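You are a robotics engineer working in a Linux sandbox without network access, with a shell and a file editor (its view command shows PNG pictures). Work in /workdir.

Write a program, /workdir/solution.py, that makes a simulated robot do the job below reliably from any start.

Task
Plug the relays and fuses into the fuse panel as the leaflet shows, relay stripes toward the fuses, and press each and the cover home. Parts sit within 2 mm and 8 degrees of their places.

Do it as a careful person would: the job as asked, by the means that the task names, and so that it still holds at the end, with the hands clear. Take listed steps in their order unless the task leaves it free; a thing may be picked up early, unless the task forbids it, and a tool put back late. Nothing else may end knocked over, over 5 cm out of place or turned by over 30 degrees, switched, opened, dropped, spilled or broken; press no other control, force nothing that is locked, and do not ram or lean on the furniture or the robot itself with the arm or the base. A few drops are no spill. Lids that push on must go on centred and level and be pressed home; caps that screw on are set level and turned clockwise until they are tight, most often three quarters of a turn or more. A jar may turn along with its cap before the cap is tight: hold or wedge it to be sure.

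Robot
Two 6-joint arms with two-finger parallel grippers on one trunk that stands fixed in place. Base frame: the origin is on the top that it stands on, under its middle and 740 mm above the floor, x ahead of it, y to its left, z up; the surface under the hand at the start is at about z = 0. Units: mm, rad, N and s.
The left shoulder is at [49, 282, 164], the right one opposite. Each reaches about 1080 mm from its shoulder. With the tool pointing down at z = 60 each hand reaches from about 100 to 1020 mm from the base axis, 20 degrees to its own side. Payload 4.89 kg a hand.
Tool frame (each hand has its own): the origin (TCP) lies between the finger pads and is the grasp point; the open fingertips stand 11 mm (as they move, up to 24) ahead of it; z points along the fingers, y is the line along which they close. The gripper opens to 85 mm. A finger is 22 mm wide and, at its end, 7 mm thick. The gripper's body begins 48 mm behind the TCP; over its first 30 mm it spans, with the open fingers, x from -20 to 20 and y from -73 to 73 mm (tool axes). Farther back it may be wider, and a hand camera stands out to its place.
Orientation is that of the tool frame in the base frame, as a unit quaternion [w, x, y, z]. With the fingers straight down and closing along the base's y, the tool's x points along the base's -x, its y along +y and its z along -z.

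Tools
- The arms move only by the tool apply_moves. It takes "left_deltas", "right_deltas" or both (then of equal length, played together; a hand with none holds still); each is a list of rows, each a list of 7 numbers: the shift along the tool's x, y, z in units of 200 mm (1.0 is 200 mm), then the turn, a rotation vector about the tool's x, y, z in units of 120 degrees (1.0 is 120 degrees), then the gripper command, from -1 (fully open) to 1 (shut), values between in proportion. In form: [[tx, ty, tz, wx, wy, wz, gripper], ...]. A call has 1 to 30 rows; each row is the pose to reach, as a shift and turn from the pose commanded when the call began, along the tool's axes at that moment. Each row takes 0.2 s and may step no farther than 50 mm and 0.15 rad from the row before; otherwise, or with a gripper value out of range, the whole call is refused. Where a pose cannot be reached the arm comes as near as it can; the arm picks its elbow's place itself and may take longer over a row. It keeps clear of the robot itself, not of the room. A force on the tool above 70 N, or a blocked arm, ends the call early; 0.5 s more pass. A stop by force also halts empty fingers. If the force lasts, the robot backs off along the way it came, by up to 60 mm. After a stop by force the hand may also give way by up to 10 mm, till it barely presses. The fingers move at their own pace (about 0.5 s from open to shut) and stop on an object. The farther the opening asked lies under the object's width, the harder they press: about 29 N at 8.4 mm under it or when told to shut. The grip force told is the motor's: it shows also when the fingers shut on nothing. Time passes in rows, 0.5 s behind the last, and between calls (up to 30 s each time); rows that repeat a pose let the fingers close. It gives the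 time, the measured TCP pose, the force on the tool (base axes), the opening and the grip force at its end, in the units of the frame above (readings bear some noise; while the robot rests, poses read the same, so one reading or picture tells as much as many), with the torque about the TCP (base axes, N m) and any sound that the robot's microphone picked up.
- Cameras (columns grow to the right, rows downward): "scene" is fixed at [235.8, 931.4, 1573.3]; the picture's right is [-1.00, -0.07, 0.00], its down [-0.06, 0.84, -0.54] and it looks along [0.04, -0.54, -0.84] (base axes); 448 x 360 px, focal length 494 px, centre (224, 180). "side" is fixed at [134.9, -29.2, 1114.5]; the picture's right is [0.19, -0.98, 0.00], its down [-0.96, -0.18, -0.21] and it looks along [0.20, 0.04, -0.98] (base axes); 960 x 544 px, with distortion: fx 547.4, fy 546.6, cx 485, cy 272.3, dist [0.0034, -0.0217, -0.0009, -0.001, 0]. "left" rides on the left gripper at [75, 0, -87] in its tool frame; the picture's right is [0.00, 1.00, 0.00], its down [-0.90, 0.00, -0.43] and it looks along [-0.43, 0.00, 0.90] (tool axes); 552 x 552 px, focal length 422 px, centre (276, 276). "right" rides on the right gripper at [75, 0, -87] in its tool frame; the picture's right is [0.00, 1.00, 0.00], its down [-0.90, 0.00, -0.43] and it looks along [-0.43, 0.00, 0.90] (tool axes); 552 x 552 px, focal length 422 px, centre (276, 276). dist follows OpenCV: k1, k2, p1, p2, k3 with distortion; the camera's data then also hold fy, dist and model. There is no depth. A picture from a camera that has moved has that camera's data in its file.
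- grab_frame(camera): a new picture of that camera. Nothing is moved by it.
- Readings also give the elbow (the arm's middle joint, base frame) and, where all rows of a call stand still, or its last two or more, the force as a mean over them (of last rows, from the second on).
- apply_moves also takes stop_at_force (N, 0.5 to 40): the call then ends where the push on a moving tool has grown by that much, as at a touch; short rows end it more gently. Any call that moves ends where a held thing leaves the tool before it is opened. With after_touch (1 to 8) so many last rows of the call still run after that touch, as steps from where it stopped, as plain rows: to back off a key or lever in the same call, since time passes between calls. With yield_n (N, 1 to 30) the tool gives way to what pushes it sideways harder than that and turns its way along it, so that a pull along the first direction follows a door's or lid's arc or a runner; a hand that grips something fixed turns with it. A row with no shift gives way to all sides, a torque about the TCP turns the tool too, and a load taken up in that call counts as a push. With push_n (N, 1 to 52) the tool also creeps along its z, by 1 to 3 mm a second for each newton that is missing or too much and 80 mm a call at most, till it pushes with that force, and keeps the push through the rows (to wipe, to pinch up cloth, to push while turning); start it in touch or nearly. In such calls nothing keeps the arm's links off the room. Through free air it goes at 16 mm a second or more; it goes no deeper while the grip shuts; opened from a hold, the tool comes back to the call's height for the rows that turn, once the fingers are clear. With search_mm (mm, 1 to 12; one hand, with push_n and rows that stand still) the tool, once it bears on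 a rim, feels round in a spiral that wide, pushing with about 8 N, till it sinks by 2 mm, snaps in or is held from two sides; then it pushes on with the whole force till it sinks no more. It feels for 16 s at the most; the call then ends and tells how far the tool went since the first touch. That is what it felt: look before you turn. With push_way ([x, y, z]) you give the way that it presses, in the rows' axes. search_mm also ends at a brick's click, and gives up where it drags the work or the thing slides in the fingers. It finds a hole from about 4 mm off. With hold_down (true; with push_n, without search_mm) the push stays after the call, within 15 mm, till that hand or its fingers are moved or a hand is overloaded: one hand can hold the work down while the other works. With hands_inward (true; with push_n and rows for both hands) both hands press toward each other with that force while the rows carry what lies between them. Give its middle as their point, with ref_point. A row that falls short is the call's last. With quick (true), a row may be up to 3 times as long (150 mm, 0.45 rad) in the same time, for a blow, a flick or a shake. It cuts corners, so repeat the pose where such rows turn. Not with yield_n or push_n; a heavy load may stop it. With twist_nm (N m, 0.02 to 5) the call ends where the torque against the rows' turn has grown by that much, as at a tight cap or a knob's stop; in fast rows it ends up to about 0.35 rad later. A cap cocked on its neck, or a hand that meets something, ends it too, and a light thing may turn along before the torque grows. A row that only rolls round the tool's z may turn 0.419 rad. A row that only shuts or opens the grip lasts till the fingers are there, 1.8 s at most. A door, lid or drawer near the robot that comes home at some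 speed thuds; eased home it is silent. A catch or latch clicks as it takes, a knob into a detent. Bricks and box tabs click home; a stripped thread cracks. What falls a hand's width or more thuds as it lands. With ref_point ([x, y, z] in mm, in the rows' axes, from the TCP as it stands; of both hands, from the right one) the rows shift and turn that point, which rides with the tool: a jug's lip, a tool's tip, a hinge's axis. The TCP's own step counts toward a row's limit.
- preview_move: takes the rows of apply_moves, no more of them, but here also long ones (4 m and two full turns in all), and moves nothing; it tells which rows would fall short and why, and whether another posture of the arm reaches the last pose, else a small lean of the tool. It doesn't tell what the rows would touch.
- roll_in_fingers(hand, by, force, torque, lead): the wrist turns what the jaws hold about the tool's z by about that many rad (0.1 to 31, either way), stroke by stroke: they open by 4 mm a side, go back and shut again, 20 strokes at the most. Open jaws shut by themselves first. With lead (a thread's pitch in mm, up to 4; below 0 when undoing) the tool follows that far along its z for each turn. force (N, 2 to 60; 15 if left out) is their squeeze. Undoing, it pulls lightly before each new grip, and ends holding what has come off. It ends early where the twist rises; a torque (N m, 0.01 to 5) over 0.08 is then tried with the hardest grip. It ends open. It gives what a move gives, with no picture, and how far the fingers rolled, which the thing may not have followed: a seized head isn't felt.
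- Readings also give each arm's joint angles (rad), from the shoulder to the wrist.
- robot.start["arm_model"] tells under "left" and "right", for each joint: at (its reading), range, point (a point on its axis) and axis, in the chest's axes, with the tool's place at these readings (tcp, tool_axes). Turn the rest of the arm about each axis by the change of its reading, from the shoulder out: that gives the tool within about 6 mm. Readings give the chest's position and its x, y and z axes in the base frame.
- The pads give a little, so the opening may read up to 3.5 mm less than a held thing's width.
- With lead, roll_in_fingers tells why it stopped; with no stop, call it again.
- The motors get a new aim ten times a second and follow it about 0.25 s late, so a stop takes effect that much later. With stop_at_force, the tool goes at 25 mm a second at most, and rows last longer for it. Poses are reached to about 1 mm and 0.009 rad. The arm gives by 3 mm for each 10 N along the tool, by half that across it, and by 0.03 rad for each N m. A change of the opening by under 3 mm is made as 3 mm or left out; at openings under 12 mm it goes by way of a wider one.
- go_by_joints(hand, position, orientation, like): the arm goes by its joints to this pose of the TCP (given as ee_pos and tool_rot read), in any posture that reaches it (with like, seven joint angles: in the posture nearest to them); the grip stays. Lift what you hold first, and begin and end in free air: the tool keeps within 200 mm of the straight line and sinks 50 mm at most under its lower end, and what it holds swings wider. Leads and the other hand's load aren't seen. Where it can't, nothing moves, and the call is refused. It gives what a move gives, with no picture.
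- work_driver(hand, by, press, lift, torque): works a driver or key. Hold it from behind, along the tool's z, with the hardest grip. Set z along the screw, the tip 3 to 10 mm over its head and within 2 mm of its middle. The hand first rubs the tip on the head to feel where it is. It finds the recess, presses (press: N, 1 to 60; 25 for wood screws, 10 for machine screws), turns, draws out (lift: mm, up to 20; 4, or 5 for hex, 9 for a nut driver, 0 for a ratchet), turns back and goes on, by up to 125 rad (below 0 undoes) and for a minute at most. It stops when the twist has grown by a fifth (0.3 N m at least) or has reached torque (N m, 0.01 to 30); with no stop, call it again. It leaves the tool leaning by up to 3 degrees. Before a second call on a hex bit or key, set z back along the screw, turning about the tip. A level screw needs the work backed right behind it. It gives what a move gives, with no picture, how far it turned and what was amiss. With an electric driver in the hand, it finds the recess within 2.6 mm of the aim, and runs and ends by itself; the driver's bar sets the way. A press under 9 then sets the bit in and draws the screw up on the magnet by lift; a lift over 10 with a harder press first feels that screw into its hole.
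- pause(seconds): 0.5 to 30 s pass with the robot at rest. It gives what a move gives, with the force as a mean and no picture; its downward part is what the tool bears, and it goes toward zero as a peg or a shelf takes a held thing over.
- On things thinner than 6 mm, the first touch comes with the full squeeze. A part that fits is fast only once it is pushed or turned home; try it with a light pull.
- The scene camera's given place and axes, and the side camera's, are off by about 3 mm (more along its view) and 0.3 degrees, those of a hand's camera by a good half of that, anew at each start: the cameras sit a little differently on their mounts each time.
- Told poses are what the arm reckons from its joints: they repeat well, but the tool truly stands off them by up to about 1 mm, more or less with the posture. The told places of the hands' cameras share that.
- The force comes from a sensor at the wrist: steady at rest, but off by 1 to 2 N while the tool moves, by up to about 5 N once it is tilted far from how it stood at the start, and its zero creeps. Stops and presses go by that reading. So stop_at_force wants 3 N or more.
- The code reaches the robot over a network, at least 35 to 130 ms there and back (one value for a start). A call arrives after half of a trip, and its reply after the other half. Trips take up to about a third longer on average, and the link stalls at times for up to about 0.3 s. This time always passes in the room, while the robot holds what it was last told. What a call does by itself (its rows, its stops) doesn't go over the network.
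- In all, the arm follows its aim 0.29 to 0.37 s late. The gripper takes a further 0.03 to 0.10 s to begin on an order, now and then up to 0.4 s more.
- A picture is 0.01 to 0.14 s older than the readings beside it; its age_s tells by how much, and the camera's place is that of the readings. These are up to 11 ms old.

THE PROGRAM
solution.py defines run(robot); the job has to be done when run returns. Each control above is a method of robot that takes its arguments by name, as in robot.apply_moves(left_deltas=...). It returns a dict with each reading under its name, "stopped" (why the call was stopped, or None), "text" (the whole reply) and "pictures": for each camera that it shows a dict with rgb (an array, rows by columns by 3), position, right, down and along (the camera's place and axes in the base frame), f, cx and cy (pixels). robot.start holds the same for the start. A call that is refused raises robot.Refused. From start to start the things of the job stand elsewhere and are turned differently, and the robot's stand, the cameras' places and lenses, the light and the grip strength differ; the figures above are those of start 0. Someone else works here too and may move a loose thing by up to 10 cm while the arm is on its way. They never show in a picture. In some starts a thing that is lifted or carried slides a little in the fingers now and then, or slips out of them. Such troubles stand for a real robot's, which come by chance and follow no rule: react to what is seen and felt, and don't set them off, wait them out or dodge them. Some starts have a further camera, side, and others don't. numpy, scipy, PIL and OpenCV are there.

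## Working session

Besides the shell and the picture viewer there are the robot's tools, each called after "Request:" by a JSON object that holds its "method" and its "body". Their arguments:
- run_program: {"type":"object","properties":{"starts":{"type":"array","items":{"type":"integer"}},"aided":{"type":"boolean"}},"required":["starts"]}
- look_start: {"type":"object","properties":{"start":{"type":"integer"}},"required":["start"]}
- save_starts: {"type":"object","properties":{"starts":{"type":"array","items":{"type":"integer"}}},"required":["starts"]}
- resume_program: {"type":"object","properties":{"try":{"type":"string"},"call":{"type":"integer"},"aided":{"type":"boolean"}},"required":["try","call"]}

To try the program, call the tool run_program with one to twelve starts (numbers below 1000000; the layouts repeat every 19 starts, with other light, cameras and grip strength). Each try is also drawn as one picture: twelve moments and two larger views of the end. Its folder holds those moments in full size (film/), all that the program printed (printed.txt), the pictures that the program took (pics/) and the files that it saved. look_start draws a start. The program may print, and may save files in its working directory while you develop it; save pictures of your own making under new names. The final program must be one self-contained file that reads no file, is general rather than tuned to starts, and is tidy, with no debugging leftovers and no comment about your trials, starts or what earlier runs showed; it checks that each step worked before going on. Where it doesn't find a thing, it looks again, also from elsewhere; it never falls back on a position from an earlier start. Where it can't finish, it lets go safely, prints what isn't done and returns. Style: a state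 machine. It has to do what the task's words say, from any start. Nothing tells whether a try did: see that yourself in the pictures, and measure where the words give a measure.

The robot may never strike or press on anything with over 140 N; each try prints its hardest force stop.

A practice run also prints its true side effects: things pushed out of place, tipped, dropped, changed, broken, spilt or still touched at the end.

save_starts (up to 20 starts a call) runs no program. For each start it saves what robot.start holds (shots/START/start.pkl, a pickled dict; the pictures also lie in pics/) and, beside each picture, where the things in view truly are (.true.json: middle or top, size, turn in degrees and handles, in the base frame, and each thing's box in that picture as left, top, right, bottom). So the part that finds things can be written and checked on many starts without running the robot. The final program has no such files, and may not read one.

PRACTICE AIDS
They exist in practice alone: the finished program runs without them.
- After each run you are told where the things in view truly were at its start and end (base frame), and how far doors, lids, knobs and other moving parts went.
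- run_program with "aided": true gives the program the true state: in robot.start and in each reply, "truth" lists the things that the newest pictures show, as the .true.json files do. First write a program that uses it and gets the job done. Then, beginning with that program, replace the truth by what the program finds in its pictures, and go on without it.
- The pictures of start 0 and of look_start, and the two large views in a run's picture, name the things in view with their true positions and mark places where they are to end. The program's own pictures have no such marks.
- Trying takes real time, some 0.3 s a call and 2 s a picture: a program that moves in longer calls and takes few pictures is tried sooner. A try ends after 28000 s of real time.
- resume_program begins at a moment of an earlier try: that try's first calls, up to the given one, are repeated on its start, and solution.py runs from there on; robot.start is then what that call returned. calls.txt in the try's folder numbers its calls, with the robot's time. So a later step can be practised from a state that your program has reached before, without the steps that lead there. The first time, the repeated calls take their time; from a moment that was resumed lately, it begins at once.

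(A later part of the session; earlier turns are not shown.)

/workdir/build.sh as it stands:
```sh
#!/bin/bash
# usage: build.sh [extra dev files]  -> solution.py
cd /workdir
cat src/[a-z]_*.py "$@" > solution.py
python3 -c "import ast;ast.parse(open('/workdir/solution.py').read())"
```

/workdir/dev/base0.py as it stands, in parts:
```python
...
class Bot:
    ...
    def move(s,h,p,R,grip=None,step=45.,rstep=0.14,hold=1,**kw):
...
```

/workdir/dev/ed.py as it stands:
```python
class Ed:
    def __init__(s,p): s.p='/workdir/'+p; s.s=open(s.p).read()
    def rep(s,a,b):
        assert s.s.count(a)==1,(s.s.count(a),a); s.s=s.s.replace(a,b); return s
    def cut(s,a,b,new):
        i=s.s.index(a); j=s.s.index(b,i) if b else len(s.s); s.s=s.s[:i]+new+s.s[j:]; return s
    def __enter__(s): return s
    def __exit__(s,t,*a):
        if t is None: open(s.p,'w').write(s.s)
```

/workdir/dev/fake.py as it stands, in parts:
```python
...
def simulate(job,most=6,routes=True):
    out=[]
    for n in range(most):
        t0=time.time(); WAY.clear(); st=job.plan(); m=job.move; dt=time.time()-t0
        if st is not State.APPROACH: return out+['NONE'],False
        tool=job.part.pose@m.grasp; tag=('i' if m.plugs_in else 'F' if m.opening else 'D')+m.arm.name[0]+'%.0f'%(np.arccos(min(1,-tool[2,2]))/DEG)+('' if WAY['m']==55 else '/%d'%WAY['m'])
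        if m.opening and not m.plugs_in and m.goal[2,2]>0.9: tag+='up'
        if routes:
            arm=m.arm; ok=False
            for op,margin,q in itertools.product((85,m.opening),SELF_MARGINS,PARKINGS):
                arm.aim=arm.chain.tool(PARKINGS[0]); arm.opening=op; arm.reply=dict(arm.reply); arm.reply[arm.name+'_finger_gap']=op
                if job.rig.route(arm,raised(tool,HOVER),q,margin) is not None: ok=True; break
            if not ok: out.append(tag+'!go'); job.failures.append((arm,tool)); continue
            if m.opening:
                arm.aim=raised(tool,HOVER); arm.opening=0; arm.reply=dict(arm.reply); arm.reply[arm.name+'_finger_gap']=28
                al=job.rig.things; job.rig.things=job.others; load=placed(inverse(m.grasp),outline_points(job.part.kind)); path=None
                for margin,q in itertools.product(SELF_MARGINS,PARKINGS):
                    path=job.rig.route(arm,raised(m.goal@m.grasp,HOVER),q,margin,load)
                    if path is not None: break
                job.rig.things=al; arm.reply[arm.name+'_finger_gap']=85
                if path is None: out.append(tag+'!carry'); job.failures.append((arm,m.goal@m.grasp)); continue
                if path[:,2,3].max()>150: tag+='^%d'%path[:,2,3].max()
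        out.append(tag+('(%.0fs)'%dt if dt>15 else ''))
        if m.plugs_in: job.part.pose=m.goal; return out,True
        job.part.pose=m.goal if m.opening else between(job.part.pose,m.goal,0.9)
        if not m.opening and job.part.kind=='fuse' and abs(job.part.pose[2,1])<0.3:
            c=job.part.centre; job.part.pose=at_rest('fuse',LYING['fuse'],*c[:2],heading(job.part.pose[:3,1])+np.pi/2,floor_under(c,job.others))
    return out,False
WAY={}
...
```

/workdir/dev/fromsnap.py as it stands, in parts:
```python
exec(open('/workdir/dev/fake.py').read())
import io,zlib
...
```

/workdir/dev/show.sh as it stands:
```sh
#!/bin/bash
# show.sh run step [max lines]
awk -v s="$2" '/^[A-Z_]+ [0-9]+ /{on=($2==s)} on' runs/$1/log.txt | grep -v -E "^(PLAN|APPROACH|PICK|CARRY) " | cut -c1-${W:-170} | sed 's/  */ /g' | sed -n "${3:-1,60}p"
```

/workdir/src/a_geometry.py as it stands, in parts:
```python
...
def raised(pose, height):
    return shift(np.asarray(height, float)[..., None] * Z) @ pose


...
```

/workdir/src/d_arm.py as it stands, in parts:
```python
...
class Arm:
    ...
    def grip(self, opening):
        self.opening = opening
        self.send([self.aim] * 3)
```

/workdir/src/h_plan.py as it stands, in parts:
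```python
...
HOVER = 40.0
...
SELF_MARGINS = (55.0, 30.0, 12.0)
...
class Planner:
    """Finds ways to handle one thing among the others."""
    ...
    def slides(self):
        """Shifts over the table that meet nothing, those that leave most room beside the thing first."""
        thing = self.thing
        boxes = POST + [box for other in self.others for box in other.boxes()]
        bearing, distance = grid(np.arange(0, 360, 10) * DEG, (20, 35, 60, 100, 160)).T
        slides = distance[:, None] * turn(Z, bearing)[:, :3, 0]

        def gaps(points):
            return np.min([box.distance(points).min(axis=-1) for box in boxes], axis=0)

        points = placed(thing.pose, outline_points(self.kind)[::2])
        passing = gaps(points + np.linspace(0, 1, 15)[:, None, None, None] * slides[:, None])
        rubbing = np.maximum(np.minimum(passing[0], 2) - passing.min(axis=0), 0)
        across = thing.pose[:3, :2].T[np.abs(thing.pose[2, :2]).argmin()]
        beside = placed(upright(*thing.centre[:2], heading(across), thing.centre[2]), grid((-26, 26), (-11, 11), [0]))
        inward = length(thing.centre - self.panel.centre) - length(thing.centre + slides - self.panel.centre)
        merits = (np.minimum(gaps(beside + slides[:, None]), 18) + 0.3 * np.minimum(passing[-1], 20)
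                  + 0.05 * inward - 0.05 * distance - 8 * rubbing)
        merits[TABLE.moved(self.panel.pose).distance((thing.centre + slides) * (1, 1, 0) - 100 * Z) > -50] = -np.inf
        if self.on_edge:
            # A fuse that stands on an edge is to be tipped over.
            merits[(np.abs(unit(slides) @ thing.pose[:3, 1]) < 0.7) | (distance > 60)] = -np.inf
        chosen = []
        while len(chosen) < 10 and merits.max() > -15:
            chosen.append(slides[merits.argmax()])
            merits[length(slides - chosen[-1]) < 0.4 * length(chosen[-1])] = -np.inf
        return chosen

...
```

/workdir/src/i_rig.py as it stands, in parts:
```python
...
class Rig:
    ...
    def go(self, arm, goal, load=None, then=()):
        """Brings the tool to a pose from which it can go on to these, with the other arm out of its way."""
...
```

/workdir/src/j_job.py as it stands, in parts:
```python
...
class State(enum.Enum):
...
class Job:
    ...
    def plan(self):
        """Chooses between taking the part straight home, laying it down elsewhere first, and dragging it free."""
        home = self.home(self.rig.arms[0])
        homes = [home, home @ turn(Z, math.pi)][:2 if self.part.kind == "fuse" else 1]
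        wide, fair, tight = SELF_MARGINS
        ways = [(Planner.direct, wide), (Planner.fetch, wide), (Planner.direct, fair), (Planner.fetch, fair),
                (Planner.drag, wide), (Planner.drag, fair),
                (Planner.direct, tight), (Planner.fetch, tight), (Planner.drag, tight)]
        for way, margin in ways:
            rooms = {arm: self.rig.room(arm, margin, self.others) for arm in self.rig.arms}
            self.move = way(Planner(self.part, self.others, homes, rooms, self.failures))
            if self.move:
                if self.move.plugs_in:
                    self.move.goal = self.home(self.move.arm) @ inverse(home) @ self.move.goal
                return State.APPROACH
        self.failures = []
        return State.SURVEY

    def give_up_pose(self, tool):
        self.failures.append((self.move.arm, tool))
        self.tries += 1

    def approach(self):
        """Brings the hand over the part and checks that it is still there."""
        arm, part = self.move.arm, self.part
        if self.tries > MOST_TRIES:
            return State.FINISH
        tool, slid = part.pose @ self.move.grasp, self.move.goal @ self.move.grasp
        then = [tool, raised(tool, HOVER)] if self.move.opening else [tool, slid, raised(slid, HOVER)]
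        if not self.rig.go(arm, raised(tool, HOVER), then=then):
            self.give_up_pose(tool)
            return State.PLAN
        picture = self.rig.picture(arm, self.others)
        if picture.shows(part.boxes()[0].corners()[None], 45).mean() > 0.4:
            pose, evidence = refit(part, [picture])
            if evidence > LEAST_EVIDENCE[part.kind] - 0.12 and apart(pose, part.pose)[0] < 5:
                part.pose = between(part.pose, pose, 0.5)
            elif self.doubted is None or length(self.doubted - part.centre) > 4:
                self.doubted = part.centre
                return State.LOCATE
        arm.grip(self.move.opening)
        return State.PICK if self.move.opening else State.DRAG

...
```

View /workdir/work/m.png

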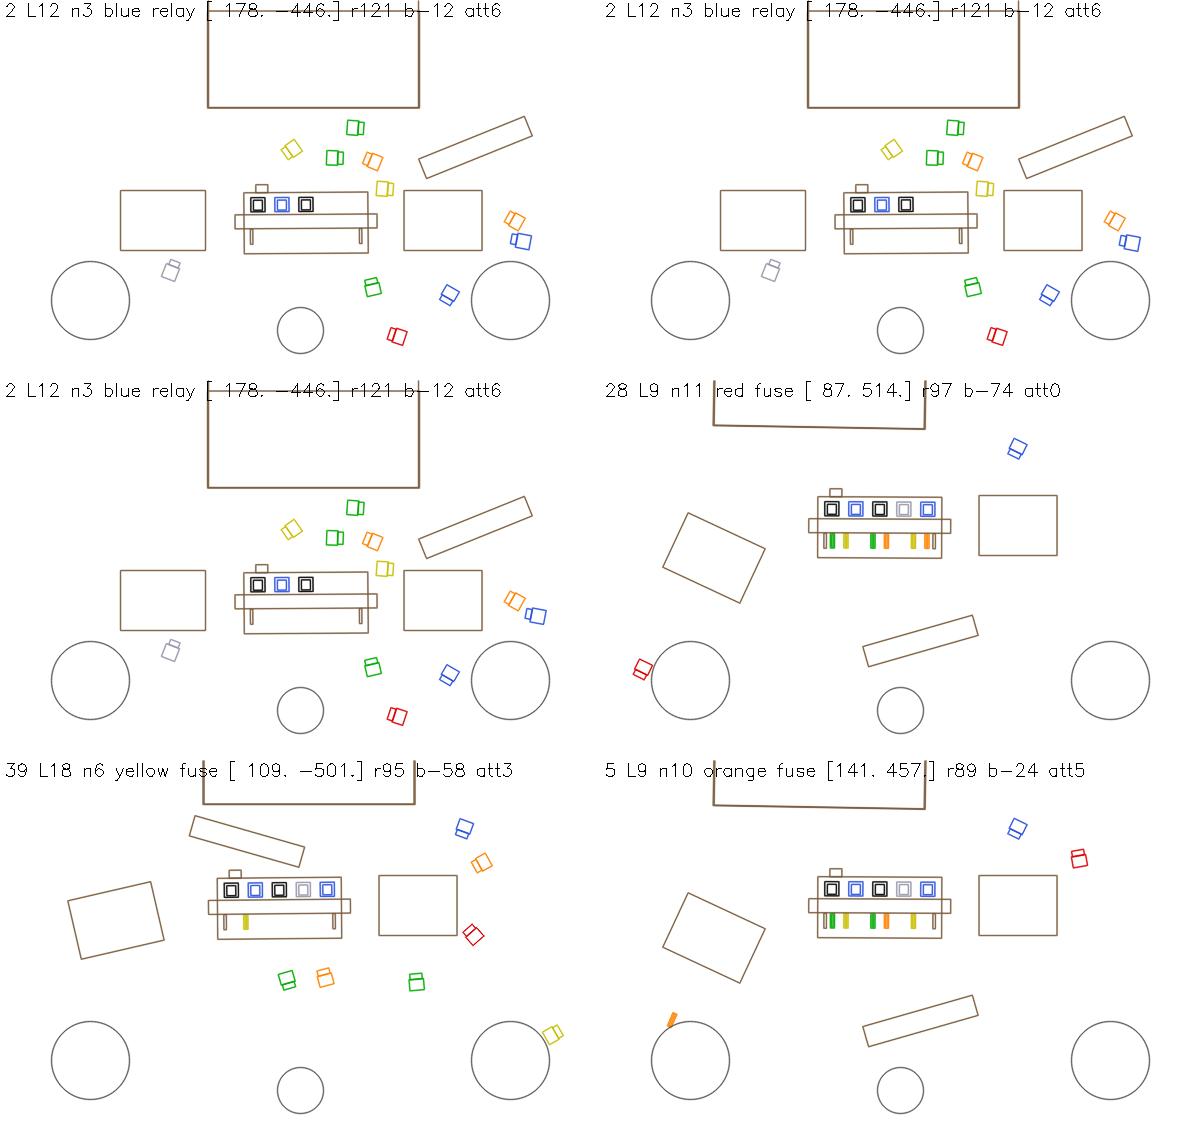

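```bash
cd /workdir; python3 - <<'E'
exec(open('/workdir/dev/ed.py').read())
with Ed('src/j_job.py') as e:
    e.rep("""        wide, fair, tight = SELF_MARGINS
        ways = [(Planner.direct, wide), (Planner.fetch, wide), (Planner.direct, fair), (Planner.fetch, fair),
                (Planner.drag, wide), (Planner.drag, fair),
                (Planner.direct, tight), (Planner.fetch, tight), (Planner.drag, tight)]
        for way, margin in ways:
""","""        takes = [(way, margin) for margin in SELF_MARGINS for way in (Planner.direct, Planner.fetch)]
        drags = [(Planner.drag, margin) for margin in SELF_MARGINS]
        # Tight grasps come after dragging, unless that has been tried for long.
        for way, margin in takes[:4] + drags[:2] + takes[4:] + drags[2:] if self.tries < 6 else takes + drags:
""")
    e.rep("""        if not self.rig.go(arm, raised(tool, HOVER), then=then):
            self.give_up_pose(tool)
            return State.PLAN
""","""        if not self.rig.go(arm, raised(tool, HOVER), then=then):
            arm.grip(self.move.opening)
            if not self.rig.go(arm, raised(tool, HOVER), then=then):
                self.give_up_pose(tool)
                return State.PLAN
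""")
with Ed('src/h_plan.py') as e:
    e.rep("(distance > 60)] = -np.inf","(distance > 60)] -= 20")
with Ed('dev/fake.py') as e:
    e.rep("t0=time.time(); WAY.clear();","t0=time.time(); job.tries=n+1; WAY.clear();")
E
cat src/e_picture.py src/f_fit.py
```

```text
# --------------------------------------------------------------------------------------
# Pictures
# --------------------------------------------------------------------------------------

# Each tone is a line through the plane of log(red / green) and log(blue / green), both taken
# relative to the table's, with a tolerance and a range of log brightness. Glare moves a colour
# along its line toward grey.
TONES = {
    "blue": ([(-0.15, 0.42), (-0.3, 0.57), (-0.65, 0.79), (-1.0, 0.9)], 0.05, (-9, 9)),
    "green": ([(-0.2, -0.02), (-0.5, -0.22), (-0.9, -0.47), (-1.5, -0.7)], 0.02, (-9, 9)),
    "yellow": ([(0.03, -0.2), (0.07, -0.5), (0.12, -2.0)], 0.015, (-9, 9)),
    "orange": ([(0.19, -0.02), (0.38, -0.27), (0.5, -0.7), (0.62, -1.7)], 0.015, (-9, 9)),
    "red": ([(0.3, 0.13), (0.8, 0.09), (1.6, -0.06)], 0.02, (-9, 9)),
    "black": ([(-0.025, 0.11), (-0.035, 0.16)], 0.03, (-9, -0.38)),
    "dark": ([(0.03, -0.04), (-0.035, 0.16)], 0.04, (-9, -1.15)),
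    "white": ([(-0.03, 0.08), (-0.04, 0.11)], 0.022, (-0.45, 9)),
    "metal": ([(-0.04, 0.11), (-0.07, 0.19)], 0.03, (-0.7, 9)),
    "wood": ([(0.12, -0.11), (0.22, -0.33), (0.3, -0.5)], 0.015, (-9, 9)),
    "grey": ([(-0.04, 0.14), (-0.08, 0.22)], 0.035, (-1.2, 9)),
    "smoke": ([(-0.02, -0.005), (-0.05, 0.04)], 0.025, (-1.3, 9)),
    "table": ([(-0.012, 0.018), (0.035, -0.05)], 0.025, (-0.9, 9)),
}
FAR = 5000.0


def ramp(value, start, end):
    return np.clip((value - start) / (end - start), 0, 1)


def log_colours(rgb):
    """The two log colour ratios and the log brightness of each pixel."""
    logs = np.log(cv2.GaussianBlur(rgb.astype(np.float32), (0, 0), 0.9) + 8)
    return logs[..., ::2] - logs[..., 1:2], logs.mean(axis=-1)


def table_colour(shots):
    """The colour ratios and the brightness of the table as one camera shows it."""
    samples = np.vstack([np.dstack(log_colours(shot["rgb"]))[:330:6, ::6].reshape(-1, 3) for shot in shots])
    samples = samples[(length(samples[:, :2] - (0.05, -0.12)) < 0.22) & (samples[:, 2] > 4.0)]
    colour = np.median(samples, axis=0)
    for radius in (0.12, 0.08, 0.05, 0.04, 0.03):
        colour = np.median(samples[length(samples[:, :2] - colour[:2]) < radius], axis=0)
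    return colour


def entry_depth(box, eye, rays):
    """How far along each ray a box begins, FAR where the ray misses it."""
    start = (eye - origin_of(box.pose)) @ box.pose[:3, :3]
    way = rays @ box.pose[:3, :3]
    way = np.where(np.abs(way) < 1e-9, 1e-9, way)
    near, far = (-box.half * np.sign(way) - start) / way, (box.half * np.sign(way) - start) / way
    near, far = near.max(axis=-1), far.min(axis=-1)
    return np.where((near < far) & (near > 0), near, FAR)


def blocked(eye, points, spheres):
    """Whether one of the spheres lies between the eye and each point."""
    rays, centres = points - eye, spheres[:, :3] - eye
    depth = unit(rays) @ centres.T
    tangent = dot(centres, centres) - spheres[:, 3] ** 2
    return ((depth > 0) & (depth < length(rays)[:, None]) & (tangent > 0) & (depth ** 2 > tangent)).any(axis=-1)


def in_frame(cameras, points):
    """Whether points lie in the part of a hand camera's picture that the open fingers leave free."""
    local = placed(inverse(cameras), points)
    u, v = np.moveaxis(local[..., :2] / np.maximum(local[..., 2:], 1.0), -1, 0)
    return (np.abs(u) < 0.6) & (v > -0.6) & ((v < 0.13) | (np.abs(u) < 0.26) & (v < 0.5))


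def sample(image, pixels, border=0.0):
    """The image's values at pixel positions (n, m, 2)."""
    return cv2.remap(image, (pixels - 0.5).astype(np.float32), None, cv2.INTER_LINEAR,
                     borderMode=cv2.BORDER_CONSTANT, borderValue=border)


class Picture:
    """A hand camera's picture, with what the robot and known things hide in it."""

    def __init__(self, shot, colour, camera_error, gap, robot_spheres):
        self.rgb, self.focal, self.centre = shot["rgb"], shot["f"], np.array([shot["cx"], shot["cy"]])
        axes = Rotation.from_matrix(np.array([shot["right"], shot["down"], shot["along"]]).T).as_matrix()
        self.told = pose_of(axes, shot["position"])
        self.camera = nudged(self.told, camera_error)
        self.chroma, self.light = log_colours(self.rgb)
        self.chroma -= colour[:2]
        table = length(self.chroma) < 0.04
        self.light -= np.median(self.light[table]) if table.mean() > 0.08 else colour[2]
        self.layers = {}
        self.robot_depth = self.depth = self.draw_robot(gap, robot_spheres)
        self.hide([])

    @property
    def eye(self):
        return origin_of(self.camera)

    def pixels(self, local):
        return self.centre + self.focal * local[..., :2] / np.maximum(local[..., 2:], 1.0)

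    def project(self, points):
        local = placed(inverse(self.camera), points)
        return self.pixels(local), local[..., 2]

    def draw_robot(self, gap, spheres):
        depth = np.full(self.light.shape, FAR, np.float32)
        centres, depths = self.project(spheres[:, :3])
        for index in np.argsort(-depths):
            radius, distance = spheres[index, 3], depths[index]
            if distance > 1.2 * radius:
                size = self.focal * radius / math.sqrt(distance ** 2 - radius ** 2)
                cv2.circle(depth, np.int32(centres[index]), int(size), float(distance - radius / 2), -1)
        for side in (-1, 1):
            finger = np.vstack([finger_points(gap), grid((-20, 20), (side * gap / 2, side * 75), (-35, -60))])
            finger = placed(inverse(CAMERA_ON_TOOL), finger[finger[:, 1] * side > 0])
            hull = cv2.convexHull(np.int32(self.pixels(finger)))
            cv2.fillConvexPoly(depth, hull, 0.0)
            cv2.polylines(depth, [hull], True, 0.0, 7)
        depth[-22:] = 0
        return depth

    def hide(self, things):
        """Notes how far one can see at each pixel, with these things in the way."""
        self.depth = self.robot_depth.copy()
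        size = np.array(self.light.shape[::-1])
        for box in POST + [box for thing in things for box in thing.boxes()]:
            corners, depths = self.project(box.corners())
            if depths.max() < 1:
                continue
            low, high = (corners.min(axis=0), corners.max(axis=0) + 1) if depths.min() > 1 else (0 * size, size)
            (left, top), (right, bottom) = np.clip([low, high], 0, size).astype(int)
            if right > left + 2 and bottom > top + 2:
                pixels = np.dstack(np.meshgrid(np.arange(left + 1, right, 2), np.arange(top + 1, bottom, 2)))
                rays = np.dstack([(pixels - self.centre) / self.focal, np.ones(pixels.shape[:2])])
                depth = entry_depth(box, self.eye, rays @ self.camera[:3, :3].T).astype(np.float32)
                window = self.depth[top:bottom, left:right]
                np.minimum(window, cv2.resize(depth, window.shape[::-1], interpolation=cv2.INTER_NEAREST), window)

    def shows(self, points, slack=4.0):
        """Whether each of the points (n, m, 3) is in plain view."""
        pixels, depths = self.project(points)
        return sample(self.depth, pixels) > np.maximum(depths - slack, 1.0)

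    def tone(self, name):
        """How well each pixel matches a tone, from 0 to 1."""
        if name not in self.layers:
            line, tolerance, (darkest, brightest) = TONES[name]
            line = np.array(line, np.float32)
            chroma = cv2.GaussianBlur(self.chroma, (0, 0), 1.5) if name in ("white", "smoke") else self.chroma
            u, v = cv2.split(chroma)
            miss = np.inf
            for start, way in zip(line, np.diff(line, axis=0)):
                share = np.clip(((u - start[0]) * way[0] + (v - start[1]) * way[1]) / (way @ way), 0, 1)
                nearest = start[0] + share * way[0], start[1] + share * way[1]
                spread = tolerance + 0.1 * cv2.magnitude(*nearest)
                miss = np.minimum(miss, cv2.magnitude(u - nearest[0], v - nearest[1]) / spread)
            self.layers[name] = (np.exp(-0.25 * miss ** 2 - 0.04 * miss ** 4)
                                 * ramp(self.light, darkest - 0.2, darkest + 0.1)
                                 * ramp(self.light, brightest + 0.25, brightest - 0.1)).astype(np.float32)
            if name == "black":
                self.layers[name] = np.maximum(self.layers[name], self.tone("dark"))
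            if name == "smoke":
                self.layers[name] *= ramp(self.table_light() - self.light, 0.08, 0.3)
        return self.layers[name]

    def table_light(self):
        """The brightness of the bare table around each pixel."""
        bare = cv2.erode(np.where(self.tone("table") > 0.6, self.light, -0.5), np.ones((5, 5), np.uint8))
        return cv2.blur(cv2.dilate(bare, np.ones((71, 71), np.uint8)), (41, 41))

    def edges(self):
        """The structure tensor, scaled so that every clear edge answers with about 1."""
        if "edges" not in self.layers:
            channels = np.dstack([self.light, 0.8 * self.chroma])
            du, dv = (cv2.Sobel(channels, cv2.CV_32F, *order, scale=0.125) for order in ((1, 0), (0, 1)))
            tensor = np.dstack([dot(du, du), dot(du, dv), dot(dv, dv)])
            strongest = cv2.dilate(np.sqrt(tensor[..., 0] + tensor[..., 2]), np.ones((5, 5), np.uint8))
            self.layers["edges"] = tensor / (cv2.blur(strongest, (3, 3))[..., None] + 0.02) ** 2
        return self.layers["edges"]


# --------------------------------------------------------------------------------------
# Fitting the things' shapes to pictures
# --------------------------------------------------------------------------------------

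PIN_PLACES = [(8.4, 0), (-7.7, 0), (0, 8.4), (0, -8.4)]
# The middle and the half sizes of each slot in the panel's top.
SLOTS = np.array([(FUSE_ROW + x, home_on_panel("fuse", n)[1, 3], 5.3, 1.8) for n in range(8) for x in (-8.2, 8.2)]
                 + [(RELAY_ROW + x, home_on_panel("relay", n)[1, 3] + y, *((1.6, 4.35) if x > 0 else (4.35, 1.6)))
                    for n in range(5) for x, y in PIN_PLACES])


class Figure:
    """What a thing looks like: a box of one tone, and marks of other tones on or near it."""

    def __init__(self, box, tone=None, marks=(), spacing=5.0, fringe=1.6, black_base=False):
        self.box, self.tone, self.marks, self.fringe, self.black_base = box, tone, marks, fringe, black_base
        counts = np.clip(np.round(2 * box.half / spacing), 2, 9).astype(int)
        steps = [((np.arange(n) + 0.5) * 2 / n - 1) for n in counts]
        faces, edges = [], []
        for axis, sign in itertools.product(range(3), (-1, 1)):
            spots = grid(*[[sign] if other == axis else steps[other][::2] - steps[other][::2].mean()
                           for other in range(3)])
            area = np.prod(np.delete(box.half, axis)) / len(spots)
            faces += [(*spot * box.half, *sign * area * np.eye(3)[axis]) for spot in spots]
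        for axis, first, second in itertools.product(range(3), (-1, 1), (-1, 1)):
            along, a, b = np.roll(np.eye(3), -axis, axis=0)
            edges += [(*(step * along + first * a + second * b) * box.half,
                       *along * box.half[axis] / counts[axis], *first * a, *second * b) for step in steps[axis]]
        self.face_points, self.face_areas = np.hsplit(np.array(faces), 2)
        self.edge_points, self.edge_steps, *self.edge_normals = np.hsplit(np.array(edges), 4)

    def agreement(self, picture, poses, colour, unseen):
        """How well the thing at each pose explains a picture, from 0 to about 0.9.

        What is hidden counts as unseen. White shows only where it faces up: elsewhere it
        takes on the table's colour, though it never looks black.
        """
        local = inverse(picture.camera) @ poses @ self.box.pose
        eye = origin_of(inverse(local))[:, None]
        body = picture.tone(self.tone or colour)

        def mean(values, weights, pixels, points, hidden=unseen):
            seen = sample(picture.depth, pixels) > np.maximum(points[..., 2] - 4, 1)
            values = np.where(seen, values, hidden)
            return (np.sum(values * weights, axis=1) + 1e-3 * hidden) / (np.sum(weights, axis=1) + 1e-3)

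        def paint(normals):
            """For faces with these normals: 2 for the body's tone, 1 for black and 0 for neither."""
            up = dot(poses[:, None, 2, :3], unit(normals)) > (0.55 if colour == "white" else -2)
            return np.where((normals[:, 2] < 0) & self.black_base & (colour != "black"), 1, 2 * up)

        def match(paints, pixels):
            values = sample(body, pixels)
            return np.where(paints == 1, sample(picture.tone("black"), pixels), values) if self.black_base else values

        points = placed(local, self.face_points)
        pixels, paints = picture.pixels(points), paint(self.face_areas)
        facing = np.maximum(dot(unit(eye - self.face_points), self.face_areas), 0)
        fill = mean(match(paints, pixels), facing * (paints > 0), pixels, points)
        if colour == "white":
            fill -= 2 * mean(sample(picture.tone("black"), pixels) * (paints == 0), facing, pixels, points, 0.0)

        points = placed(local, self.edge_points)
        pixels = picture.pixels(points)
        step = picture.pixels(placed(local, self.edge_points + self.edge_steps)) - pixels
        extent, normal = length(step), unit(step[..., ::-1] * (1, -1))
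        first, second = (dot(eye - self.edge_points, normals) > 0 for normals in self.edge_normals)
        sides = first * paint(self.edge_normals[0]), second * paint(self.edge_normals[1])
        outward = np.where((sides[0] > sides[1])[..., None], *self.edge_normals[::-1])
        normal *= np.sign(dot(normal, picture.pixels(placed(local, self.edge_points + outward)) - pixels))[..., None]
        reach = normal * (self.fringe * picture.focal / np.maximum(points[..., 2:], 1.0))
        paints = np.maximum(*sides)
        outline = mean(match(paints, pixels - reach) - match(paints, pixels + reach),
                       extent * (sides[0] != sides[1]), pixels, points)
        tensor = sample(picture.edges(), pixels)
        across = dot(tensor, np.dstack([normal[..., 0] ** 2, 2 * normal.prod(axis=-1), normal[..., 1] ** 2]))
        edges = mean(np.sqrt(np.maximum(across, 0)), extent * ((first ^ second) + 0.4 * (first & second)),
                     pixels, points)

        marks = []
        for tone, spots in self.marks:
            spots = placed(inverse(self.box.pose), spots)
            way = eye - spots
            way = np.where(np.abs(way) < 1e-6, 1e-6, way)
            near, far = ((sign * np.sign(way) * self.box.half - spots) / way for sign in (-1, 1))
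            behind = (near.max(axis=-1) < far.min(axis=-1)) & (far.min(axis=-1) > 0)
            points = placed(local, spots)
            pixels = picture.pixels(points)
            marks.append(mean(np.where(behind, 0.5, sample(picture.tone(tone), pixels)),
                              np.where(behind, 0.3, 1.0), pixels, points))
        return 0.22 * fill + 0.28 * outline + 0.3 * edges + 0.2 * (np.mean(marks, axis=0) if marks else edges)


FIGURES = {
    "fuse": Figure(Box.spanning((-13.7, -4, -22), (13.7, 4, 0)), spacing=4.0, marks=[
        ("metal", grid((-10.2, -6.2, 6.2, 10.2), [0], (-24.5, -27.5, -30.5)))]),
    "relay": Figure(Box.spanning((-13.8, -13.8, -27), (13.8, 13.8, 0)), black_base=True, marks=[
        ("metal", np.array([(x, y, z) for x, y in PIN_PLACES for z in (-30.5, -33.5, -36.5)])),
        ("black", np.vstack([grid((-9, 0, 9), (-14.2, 14.2), [-26.6]), grid((-14.2, 14.2), (-9, 0, 9), [-26.6]),
                             grid((-11, -7, 7, 11), (-11, 11), [-27.7])]))]),
    "cover": Figure(SHAPES["cover"][0], "smoke", spacing=12.0, fringe=3.0),
    "panel": Figure(SHAPES["panel"][0], "grey", spacing=12.0, fringe=3.0, marks=[
        ("black", np.c_[SLOTS[:, :2], np.full(len(SLOTS), 0.1)]),
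        ("white", grid((7.5, 14.5), (np.arange(5) - 2) * RELAY_PITCH, [0.1]))]),
    "relay block": Figure(SHAPES["relay block"][0], "wood", spacing=12.0, fringe=3.0),
    "fuse block": Figure(SHAPES["fuse block"][0], "wood", spacing=12.0, fringe=3.0),
    "leaflet": Figure(LEAFLET_BOARD, "white", spacing=20.0, fringe=5.0),
}
RANDOM = np.random.default_rng(0)


class Fitter:
    """Searches for the pose of one thing that agrees best with some pictures."""

    def __init__(self, kind, colour, pictures, supports=()):
        self.figure, self.colour, self.pictures = FIGURES[kind], colour, pictures
        self.shape, self.supports = SHAPES[kind], supports
        self.pivot = origin_of(self.figure.box.pose)

    def score(self, poses, unseen=0.4):
        chunks = np.array_split(poses, 1 + len(poses) // 1500)
        scores = np.concatenate([np.mean([self.figure.agreement(picture, chunk, self.colour, unseen)
                                          for picture in self.pictures], axis=0) for chunk in chunks])
        return scores - 0.012 * self.unrest(poses) if self.supports else scores

    def unrest(self, poses):
        """By how much each pose floats above its supports or sinks into them. Pins may stand in holes."""
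        body, pins = (placed(poses @ box.pose, grid(*[(-1, 0, 1)] * 3) * box.half) for box in self.shape)
        body_gaps, pin_gaps = (np.min([box.distance(points).min(axis=-1) for box in self.supports], axis=0)
                               for points in (body, pins))
        sunk = -np.minimum(body_gaps, pins[..., 2].min(axis=-1))
        return np.maximum(np.maximum(sunk, np.minimum(body_gaps, pin_gaps)) - 1.5, 0)

    def best(self, poses, count):
        return poses[np.argsort(-self.score(poses))[:count]]

    def climb(self, poses, spread, rounds=9, brood=40, axes=np.eye(3)):
        """Improves each pose by ever smaller random shifts and turns; returns the best and its score.

        The spread gives the first size of the three shifts and the three turns along the axes.
        """
        def varied(twists):
            middles = placed(poses, self.pivot[None])
            return (shift(middles + twists[..., :3] @ axes.T) @ turn(twists[..., 3:] @ axes.T)
                    @ shift(-middles) @ poses[:, None])

        for number, scale in enumerate(np.geomspace(1, 0.08, rounds)):
            twists = RANDOM.normal(size=(len(poses), brood // 2, 6)) * scale * np.array(spread)
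            twists = np.concatenate([twists, -twists], axis=1)
            scores = self.score(varied(twists).reshape(-1, 4, 4)).reshape(len(poses), -1)
            weights = np.exp(-np.argsort(np.argsort(-scores)) / (0.06 * brood))[..., None]
            poses = varied(np.sum(twists * weights, axis=1, keepdims=True) / weights.sum(axis=1, keepdims=True))[:, 0]
            if number >= 2:
                poses = self.best(poses, (len(poses) + 1) // 2)
        scores = self.score(poses)
        return poses[scores.argmax()], scores.max()

    def evidence(self, pose):
        """The score of what is in view at a pose, lowered where that is little."""
        low, high = (self.score(pose[None], unseen)[0] for unseen in (0.0, 1.0))
        return low / (0.1 + 0.9 * (1 + low - high))
```

```bash
cd /workdir; cat src/g_find.py
```

```text
# --------------------------------------------------------------------------------------
# Finding things
# --------------------------------------------------------------------------------------

ON_THE_LEVEL = np.array([1.0, 1.0, 0.0, 0.0, 0.0, 1.0])


class TopView:
    """The table from above, put together from pictures."""

    CELL = 3.0
    POINTS = np.dstack(np.meshgrid(np.arange(-170, 860, CELL), np.arange(-780, 780, CELL), indexing="ij"))

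    def __init__(self, pictures):
        self.pictures, self.lookups = pictures, {}

    def tone(self, name, height):
        """The mean of a tone at that height over the pictures that show each cell."""
        if height not in self.lookups:
            points = np.dstack([self.POINTS, np.full(self.POINTS.shape[:2], height)])
            self.lookups[height] = [(picture.project(points)[0].astype(np.float32), picture.shows(points))
                                    for picture in self.pictures]
        total, count = np.zeros((2,) + self.POINTS.shape[:2], np.float32)
        for picture, (pixels, shown) in zip(self.pictures, self.lookups[height]):
            total += shown * sample(picture.tone(name), pixels)
            count += shown
        return total / (count + 0.05)

    def spots(self, name, height, half, count, things):
        """Places (x, y, yaw) on the table where a patch of that tone and size stands out most."""
        tone = self.tone(name, height)
        for panel in (thing for thing in things if thing.kind == "panel"):
            tone *= TABLE.moved(panel.pose).distance(np.dstack([self.POINTS, np.full(tone.shape, -10)])) < 0
        size = int((math.hypot(*half) + 15) / self.CELL)
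        offsets = np.dstack(np.mgrid[-size:size + 1, -size:size + 1]) * self.CELL
        yaws = np.arange(0, 180, 180 if half[0] == half[1] else 5) * DEG
        answers = []
        for yaw in yaws:
            excess = (np.abs(offsets @ turn(Z, yaw)[:2, :2]) - half).max(axis=-1)
            inside, ring = excess < 0, (excess > 5) & (excess < 14)
            answers.append(cv2.filter2D(tone, -1, np.float32(inside / inside.sum() - 0.8 * ring / ring.sum())))
        answer, yaw = np.max(answers, axis=0), yaws[np.argmax(answers, axis=0)]
        found = []
        while len(found) < count and answer.max() > 0.08:
            cell = np.unravel_index(answer.argmax(), answer.shape)
            found.append((*self.POINTS[cell], yaw[cell]))
            answer[length(self.POINTS - self.POINTS[cell]) < 2.2 * min(half)] = 0
        return found


def showing(pictures, point, radius, count):
    """The pictures that show the surroundings of a point best."""
    points = (point + radius * grid((-1, 0, 1), (-1, 0, 1), [0]))[None]
    shares = np.array([picture.shows(points, radius).mean() for picture in pictures])
    merits = shares - np.array([length(picture.eye - point) for picture in pictures]) / 1500
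    return [pictures[index] for index in np.argsort(-merits)[:count] if shares[index] > 0.4 * shares.max() > 0]


def find_leaflet(pictures):
    fitter = Fitter("leaflet", "", pictures)
    seeds = fitter.best(upright(*grid(np.arange(440, 800, 20), np.arange(-300, 301, 30), [0]).T), 6)
    pose = fitter.climb(seeds, ON_THE_LEVEL * (15, 15, 0, 0, 0, 0.05), brood=24)[0]
    return Thing("leaflet", pose)


def find_large(kind, view, things):
    """Candidates for the panel, a block or the cover, each with its score."""
    figure, found = FIGURES[kind], []
    top = PANEL_TOP if kind == "panel" else 0.0
    for x, y, yaw in view.spots(figure.tone, 20, figure.box.half[:2], 5 if kind == "cover" else 2, things):
        pictures = showing(view.pictures, np.array([x, y, 20]), 50, 4)
        if pictures:
            seeds = upright(x, y, yaw + np.array([0, 0, math.pi, math.pi]), top)
            pose, score = Fitter(kind, "", pictures).climb(seeds, ON_THE_LEVEL * (4, 4, 0, 0, 0, 0.04), rounds=11)
            if not intrudes(Thing(kind, pose), things):
                found.append((score, Thing(kind, pose)))
    return found


def fit_resting(fitter, kind, attitude, centre, floor, reach=4):
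    steps = range(-reach, reach + 1, 4)
    x, y, yaw = grid(steps, steps, np.arange(0, 360, 5 if kind == "cover" else 15) * DEG).T
    seeds = fitter.best(at_rest(kind, attitude, centre[0] + x, centre[1] + y, yaw, floor), 5)
    return fitter.climb(seeds, ON_THE_LEVEL * (2, 2, 0, 0, 0, 0.04 if kind == "cover" else 0.1), brood=24)


def fit_tumbled(fitter, centre):
    """Fits a part in any attitude and at any height, on the first picture's ray through a point."""
    count = 2400
    way = fitter.pictures[0].eye - centre
    centres = centre + way * ((RANDOM.uniform(4, 62, count) - centre[2]) / way[2])[:, None]
    seeds = (pose_of(Rotation.random(count, RANDOM).as_matrix(), centres + RANDOM.normal(0, 2.5, (count, 3)))
             @ shift(-fitter.pivot))
    pose = fitter.climb(fitter.best(seeds, 24), (3, 3, 4, 0.25, 0.25, 0.25), rounds=12)[0]
    # A body looks much the same when turned by quarters; the pins tell which way it is.
    return fitter.climb(fitter.best(quarter_turns(pose, fitter.pivot), 8), (1.5, 1.5, 2, 0.1, 0.1, 0.1), rounds=12)


def quarter_turns(pose, pivot):
    return pose @ shift(pivot) @ pose_of(Rotation.create_group("O").as_matrix()) @ shift(-pivot)


def intrudes(thing, others):
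    """Whether a thing's body would reach into another thing."""
    body = thing.boxes()[0]
    points = placed(body.pose, grid(*[(-1, 0, 1)] * 3) * body.half)
    return any(box.distance(points).min() < -5 for box in POST + [box for other in others for box in other.boxes()])


def find_parts(kind, colour, view, things):
    """Candidates for the parts of one kind and colour, each with its score."""
    found, searches = [], [(colour, LYING[kind], 1.0)]
    if kind == "relay":
        # One that is upside down shows only its black base, which tells less.
        searches.append(("black", STANDING[kind][0], 0.8))
    for (tone, attitude, trust), floor in itertools.product(searches, (0, 23)):
        height = floor + 1.7 * attitude[1]
        for x, y, _ in view.spots(tone, height, (11, 11), 9 if tone == "black" else 6, things):
            centre = np.array([x, y, height])
            under, pictures = floor_under(centre, things), showing(view.pictures, centre, 12, 3)
            if pictures and (under > 0) == (floor > 0):
                fitter = Fitter(kind, colour, pictures)
                part = Thing(kind, fit_resting(fitter, kind, attitude, centre, under)[0], colour)
                if not intrudes(part, things):
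                    found.append((trust * fitter.evidence(part.pose), part))
    return found


def find_loose(kind, colour, view, things):
    return find_large(kind, view, things) if kind == "cover" else find_parts(kind, colour, view, things)


def choose(candidates, names, least):
    """The best candidates that fill the list of names, no two of them in one place."""
    chosen, names = [], list(names)
    for score, thing in sorted(candidates, key=lambda candidate: -candidate[0]):
        if (score > least and thing.name in names
                and all(length(thing.centre - other.centre) > 21 for other in chosen)):
            chosen.append(thing)
            names.remove(thing.name)
    return chosen


# --------------------------------------------------------------------------------------
# Measuring things from close by
# --------------------------------------------------------------------------------------

def rectified(picture, pose, low, high, cell):
    """The brightness on a patch of a frame's x-y plane, where it is in view, and its points."""
    spots = np.dstack(np.meshgrid(*(np.arange(a, b + cell / 2, cell) for a, b in zip(low, high)), indexing="ij"))
    points = placed(pose, np.dstack([spots, np.zeros(spots.shape[:2])]))
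    return sample(picture.light, picture.project(points)[0]), picture.shows(points, 8), spots


def sight_slots(picture, panel):
    """The numbers of the slots that a picture shows clearly, and their pixel positions."""
    cell, search, low = 0.25, 24, np.array([-56, -122])
    light, shown, spots = rectified(picture, panel, low, -low, cell)
    dark = cv2.morphologyEx(light, cv2.MORPH_BLACKHAT, np.ones((25, 25), np.uint8)) * shown

    def window(slot, margin=0.0, offset=0):
        first, last = (np.round((slot[:2] + sign * (slot[2:] + margin) - low) / cell).astype(int) + offset
                       for sign in (-1, 1))
        return slice(first[0], last[0] + 1), slice(first[1], last[1] + 1)

    pattern = np.zeros_like(dark)
    for slot in SLOTS:
        pattern[window(slot)] = 1
    pattern = (pattern - cv2.blur(pattern, (17, 17)))[search:-search, search:-search]
    answer = cv2.matchTemplate(dark, pattern, cv2.TM_CCORR)
    offset = np.array(np.unravel_index(answer.argmax(), answer.shape)) - search
    numbers, middles = [], []
    for number, slot in enumerate(SLOTS):
        around = window(slot, 1.5, offset)
        contrast = np.percentile(dark[around], 85)
        weights = ramp(dark[around] / (contrast + 1e-6), 0.35, 0.65).ravel()
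        if shown[around].all() and contrast > 0.2 and 0.6 < weights.sum() * cell ** 2 / (4 * slot[2] * slot[3]) < 1.4:
            numbers.append(number)
            middles.append((*weights @ spots[around].reshape(-1, 2) / weights.sum(), 0))
    return numbers, picture.project(placed(panel, np.reshape(middles, (-1, 3))))[0]


def measure_panel(pictures, panel):
    """The panel's pose and the error of the camera's mounting, from the slots in one hand's pictures."""
    sightings = [(picture, *sight_slots(picture, panel)) for picture in pictures]
    sightings = [sighting for sighting in sightings if len(sighting[1]) >= 10]
    if len(sightings) < 3:
        return None
    spreads = np.r_[10, 10, 0.05, [1.2] * 3, [0.003] * 3, [0.35] * 3 * len(sightings)]

    def residuals(scaled):
        values = scaled * spreads
        slots = placed(panel @ upright(*values[:3]), np.c_[SLOTS[:, :2], np.zeros(len(SLOTS))])
        misses = [picture.pixels(placed(inverse(shift(sway) @ nudged(picture.told, values[3:9])), slots[numbers])) - pixels
                  for (picture, numbers, pixels), sway in zip(sightings, values[9:].reshape(-1, 3))]
        misses = np.concatenate(misses).ravel() / 0.5
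        return np.r_[misses / (1 + (misses / 2) ** 2) ** 0.25, scaled]

    values = least_squares(residuals, np.zeros(len(spreads))).x * spreads
    return panel @ upright(*values[:3]), values[3:9]


def examine(thing, pictures, others):
    """Fits a thing afresh around its place, in whatever attitude it has. Returns it and the evidence."""
    kind, centre = thing.kind, thing.centre
    supports = [GROUND] + [box for other in others for box in other.boxes() if box.distance(centre) < 60]
    fitter = Fitter(kind, thing.colour, pictures, () if kind == "cover" else supports)
    floor = floor_under(centre, others)
    fits = [fit_resting(fitter, kind, attitude, centre, floor, 8) for attitude in [LYING[kind]] + STANDING[kind]]
    pose, score = max(fits, key=lambda fit: fit[1])
    fits = [fitter.climb(np.array([pose, pose, thing.pose]), (1.5, 1.5, 2, 0.12, 0.12, 0.06), rounds=12)]
    if fits[0][1] < 0.66 and kind != "cover":
        fits.append(fit_tumbled(fitter, centre))
    tumbled, better = max(fits, key=lambda fit: fit[1])
    distance, angle = apart(pose @ shift(fitter.pivot), tumbled @ shift(fitter.pivot))
    if better > score + 0.045 and (distance > 3.5 or angle > 0.15):
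        pose = tumbled
    found = Thing(kind, pose, thing.colour, facing_known=True)
    if kind != "fuse":
        found = face_relay(found, fitter) if kind == "relay" else face_cover(found, pictures)
    return found, fitter.evidence(found.pose)


def true_to_colour(thing, pictures):
    """Whether no other colour of its kind fits a thing clearly better."""
    scores = {colour: Fitter(kind, colour, pictures).score(thing.pose[None])[0]
              for kind, colour, _ in STEPS if kind == thing.kind}
    return all(score < scores[thing.colour] + 0.06 for score in scores.values())


def refit(thing, pictures):
    """The pose of a thing that may have been pushed a little, and the evidence for it."""
    fitter = Fitter(thing.kind, thing.colour, pictures)
    spread = ON_THE_LEVEL * (2, 2, 0, 0, 0, 1.2 / fitter.figure.box.half.max())
    pose = fitter.climb(np.array([thing.pose] * 2), spread)[0]
    return pose, fitter.evidence(pose)


def has_slid(kind, grasp, before, after):
    """Whether the edges of a held part lie elsewhere in the hand's picture than they did."""
    corners = before.pixels(placed(inverse(grasp @ CAMERA_ON_TOOL), SHAPES[kind][0].corners()))
    (left, top), (right, bottom) = np.clip([corners.min(axis=0), corners.max(axis=0)], 7, 540).astype(int)
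    inset = (right - left) // 5
    first, second = (np.sqrt(picture.edges()[:, left + inset:right - inset, 2]) for picture in (before, after))
    return cv2.matchTemplate(second[top - 7:bottom + 7], first[top - 6:bottom + 6], cv2.TM_CCOEFF_NORMED).max() < 0.24


def face_cover(cover, pictures):
    """Turns the cover's pose so that its label, seen as print or as a dark patch, is at -x."""
    poses, signs = cover.pose @ turn(Z, [0, math.pi]), np.zeros(2)
    for (side, pose), picture in itertools.product(enumerate(poses), pictures):
        light, shown, _ = rectified(picture, pose @ frame(Z, -X, (-21, 0, 0)), (10, -50), (19, 50), 0.5)
        if abs(unit(picture.eye - cover.centre) @ pose[:3, 0]) > 0.3 and shown.mean() > 0.9:
            levels = [np.median(light[:, first:first + 12]) for first in (20, 48, 140, 168)]
            busy = [np.median(np.abs(np.diff(light[:, a:b])).mean(axis=1)) for a, b in ((64, 136), (0, 32), (168, 200))]
            signs[side] += min(abs(levels[0] - levels[1]), abs(levels[2] - levels[3])) + 3 * max(busy[0] - max(busy[1:]), 0)
    return Thing("cover", poses[signs.argmax()], facing_known=bool(signs.max() > 0.02 + 2 * signs.min()))


def stripe_contrast(pose, colour, picture):
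    """How clearly a picture shows the stripe where a relay at that pose has it; NaN if that side is out of view."""
    if unit(picture.eye - origin_of(pose)) @ pose[:3, 2] < 0.3:
        return np.nan
    light, shown, _ = rectified(picture, pose, (-14.5, -8), (10, 8), 0.5)
    if shown[:21].mean() < 0.85:
        return np.nan
    light = -light if colour == "white" else light
    ridge = np.minimum(light[6:15] - light[:9], light[6:15] - light[12:21])
    lettering = np.median(np.ptp(light[24:], axis=1))
    return min(np.percentile(ridge, 20, axis=1).max(), 2 * lettering)


def face_relay(relay, fitter):
    """Turns a relay's pose by quarters till its pins and its stripe are where the pictures show them."""
    poses = quarter_turns(relay.pose, fitter.pivot)
    contrasts = np.fmax.reduce([[stripe_contrast(pose, relay.colour, picture) for pose in poses]
                                for picture in fitter.pictures])
    scores = fitter.score(poses)
    contrasts[scores < scores.max() - 0.12] = np.nan
    merits = scores + np.nan_to_num(0.3 * ramp(contrasts, 0.04, 0.3) - 0.08)
    # Most relays lie with the stripe upright, so that is the guess where nothing tells.
    best = np.argmax(merits + 0.01 * poses[:, 2, 1])
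    rival = np.nanmax(np.r_[np.delete(contrasts, best), 0])
    return Thing("relay", poses[best], relay.colour, facing_known=bool(contrasts[best] > max(0.14, 1.8 * rival)))
```

```bash
cd /workdir; for r in 201 202 204 205 207; do W=150 dev/show.sh 021_start$r 13 1,40 | grep -v -E "^ #" | head -12; grep -E "^(CARRY|PICK) 13" runs/021_start$r/log.txt; done; tail -3 runs/021_start201/calls.txt | cut -c1-200
```

```text
CHECK_PARTS 13 #723 t1366 r772
LOCATE 13 ('cover', '') #788 t1475 r819
 examine pic 128 [536.6 204.1 14. ] z [ 0. 0. 10.] ev 0.73 False
 examine pic 129 [536.5 203.9 14. ] z [ 0. 0. 10.] ev 0.67 True
 move right plug lean 0 open 58.0 merit 1.97 to [339.3 39.6 26. ]
PLUG_IN 13 #807 t1513 r840
PRESS 13 #811 t1521 r843
PICK 13  #800 t1496 r830
CARRY 13  #804 t1503 r833
CHECK_PARTS 13 #972 t1865 r1036
LOCATE 13 ('cover', '') #1037 t1971 r1070
 examine pic 150 [ 366.7 -351.2 14. ] z [ 0. 0. 10.] ev 0.67 False
 examine pic 151 [ 366.4 -350.4 14. ] z [ 0. 0. 10.] ev 0.66 False
 examine pic 152 [ 366.5 -350.9 14. ] z [ 0. 0. 10.] ev 0.67 True
 move right plug lean 5 open 58.0 merit 1.97 to [190.1 -10.2 26. ]
 refit pic 153 [-0.1 -0.5 0. ] 0.2deg ev 0.60
PLUG_IN 13 #1063 t2028 r1092
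PRESS 13 #1067 t2036 r1095
PICK 13  #1056 t2011 r1085
CARRY 13  #1060 t2018 r1087
CHECK_PARTS 13 #791 t1557 r851
LOCATE 13 ('cover', '') #856 t1666 r897
 examine pic 130 [443.6 14.5 14. ] z [ 0. 0. 10.] ev 0.72 False
 examine pic 131 [443.5 15.3 14. ] z [ 0. 0. 10.] ev 0.68 True
 move right plug lean 0 open 58.0 merit 1.99 to [290. -9.7 26. ]
PLUG_IN 13 #873 t1698 r912
PRESS 13 #877 t1706 r915
PICK 13  #866 t1682 r905
CARRY 13  #870 t1688 r907
CHECK_PARTS 13 #655 t1280 r704
LOCATE 13 ('cover', '') #720 t1389 r752
 examine pic 119 [410.8 -33.5 14. ] z [ 0. 0. 10.] ev 0.63 False
 examine pic 120 [410.8 -33.2 14. ] z [ 0. 0. 10.] ev 0.62 True
 move right drag lean 0 open 0.0 merit 0.00 to [429.6 -26.3 0. ]
 refit pic 121 [-0.5 -3. 0. ] 0.1deg ev 0.55
DRAG 13 #730 t1409 r769
LOCATE 13 ('cover', '') #734 t1417 r772
 examine pic 122 [427.7 -26.7 14. ] z [ 0. 0. 10.] ev 0.70 False
 examine pic 123 [427.8 -26.1 14. ] z [ 0. 0. 10.] ev 0.67 True
 move right plug lean 5 open 51.0 merit 1.66 to [290.3 -10.3 26. ]
 refit pic 124 [-0.3 1.8 0. ] 0.4deg ev 0.53
PICK 13  #744 t1432 r781
CARRY 13  #748 t1439 r784
CHECK_PARTS 13 #696 t1297 r742
LOCATE 13 ('cover', '') #761 t1402 r791
 examine pic 125 [481.4 0. 14. ] z [ 0. 0. 10.] ev 0.72 False
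 examine pic 126 [481.5 -1.5 14. ] z [ 0. 0. 10.] ev 0.68 True
 move right plug lean 15 open 58.0 merit 1.84 to [339.2 -59.7 26. ]
 refit pic 127 [ 0.8 -0.9 0. ] 0.3deg ev 0.61
PLUG_IN 13 #778 t1436 r809
PRESS 13 #782 t1443 r812
PICK 13  #771 t1418 r800
CARRY 13  #775 t1425 r802
829 1553.5 s apply_moves
830 1553.6 s preview_move
831 1555.5 s apply_moves
```

```bash
cd /workdir; ./build.sh dev/trace.py
```

```text
(no output)
```

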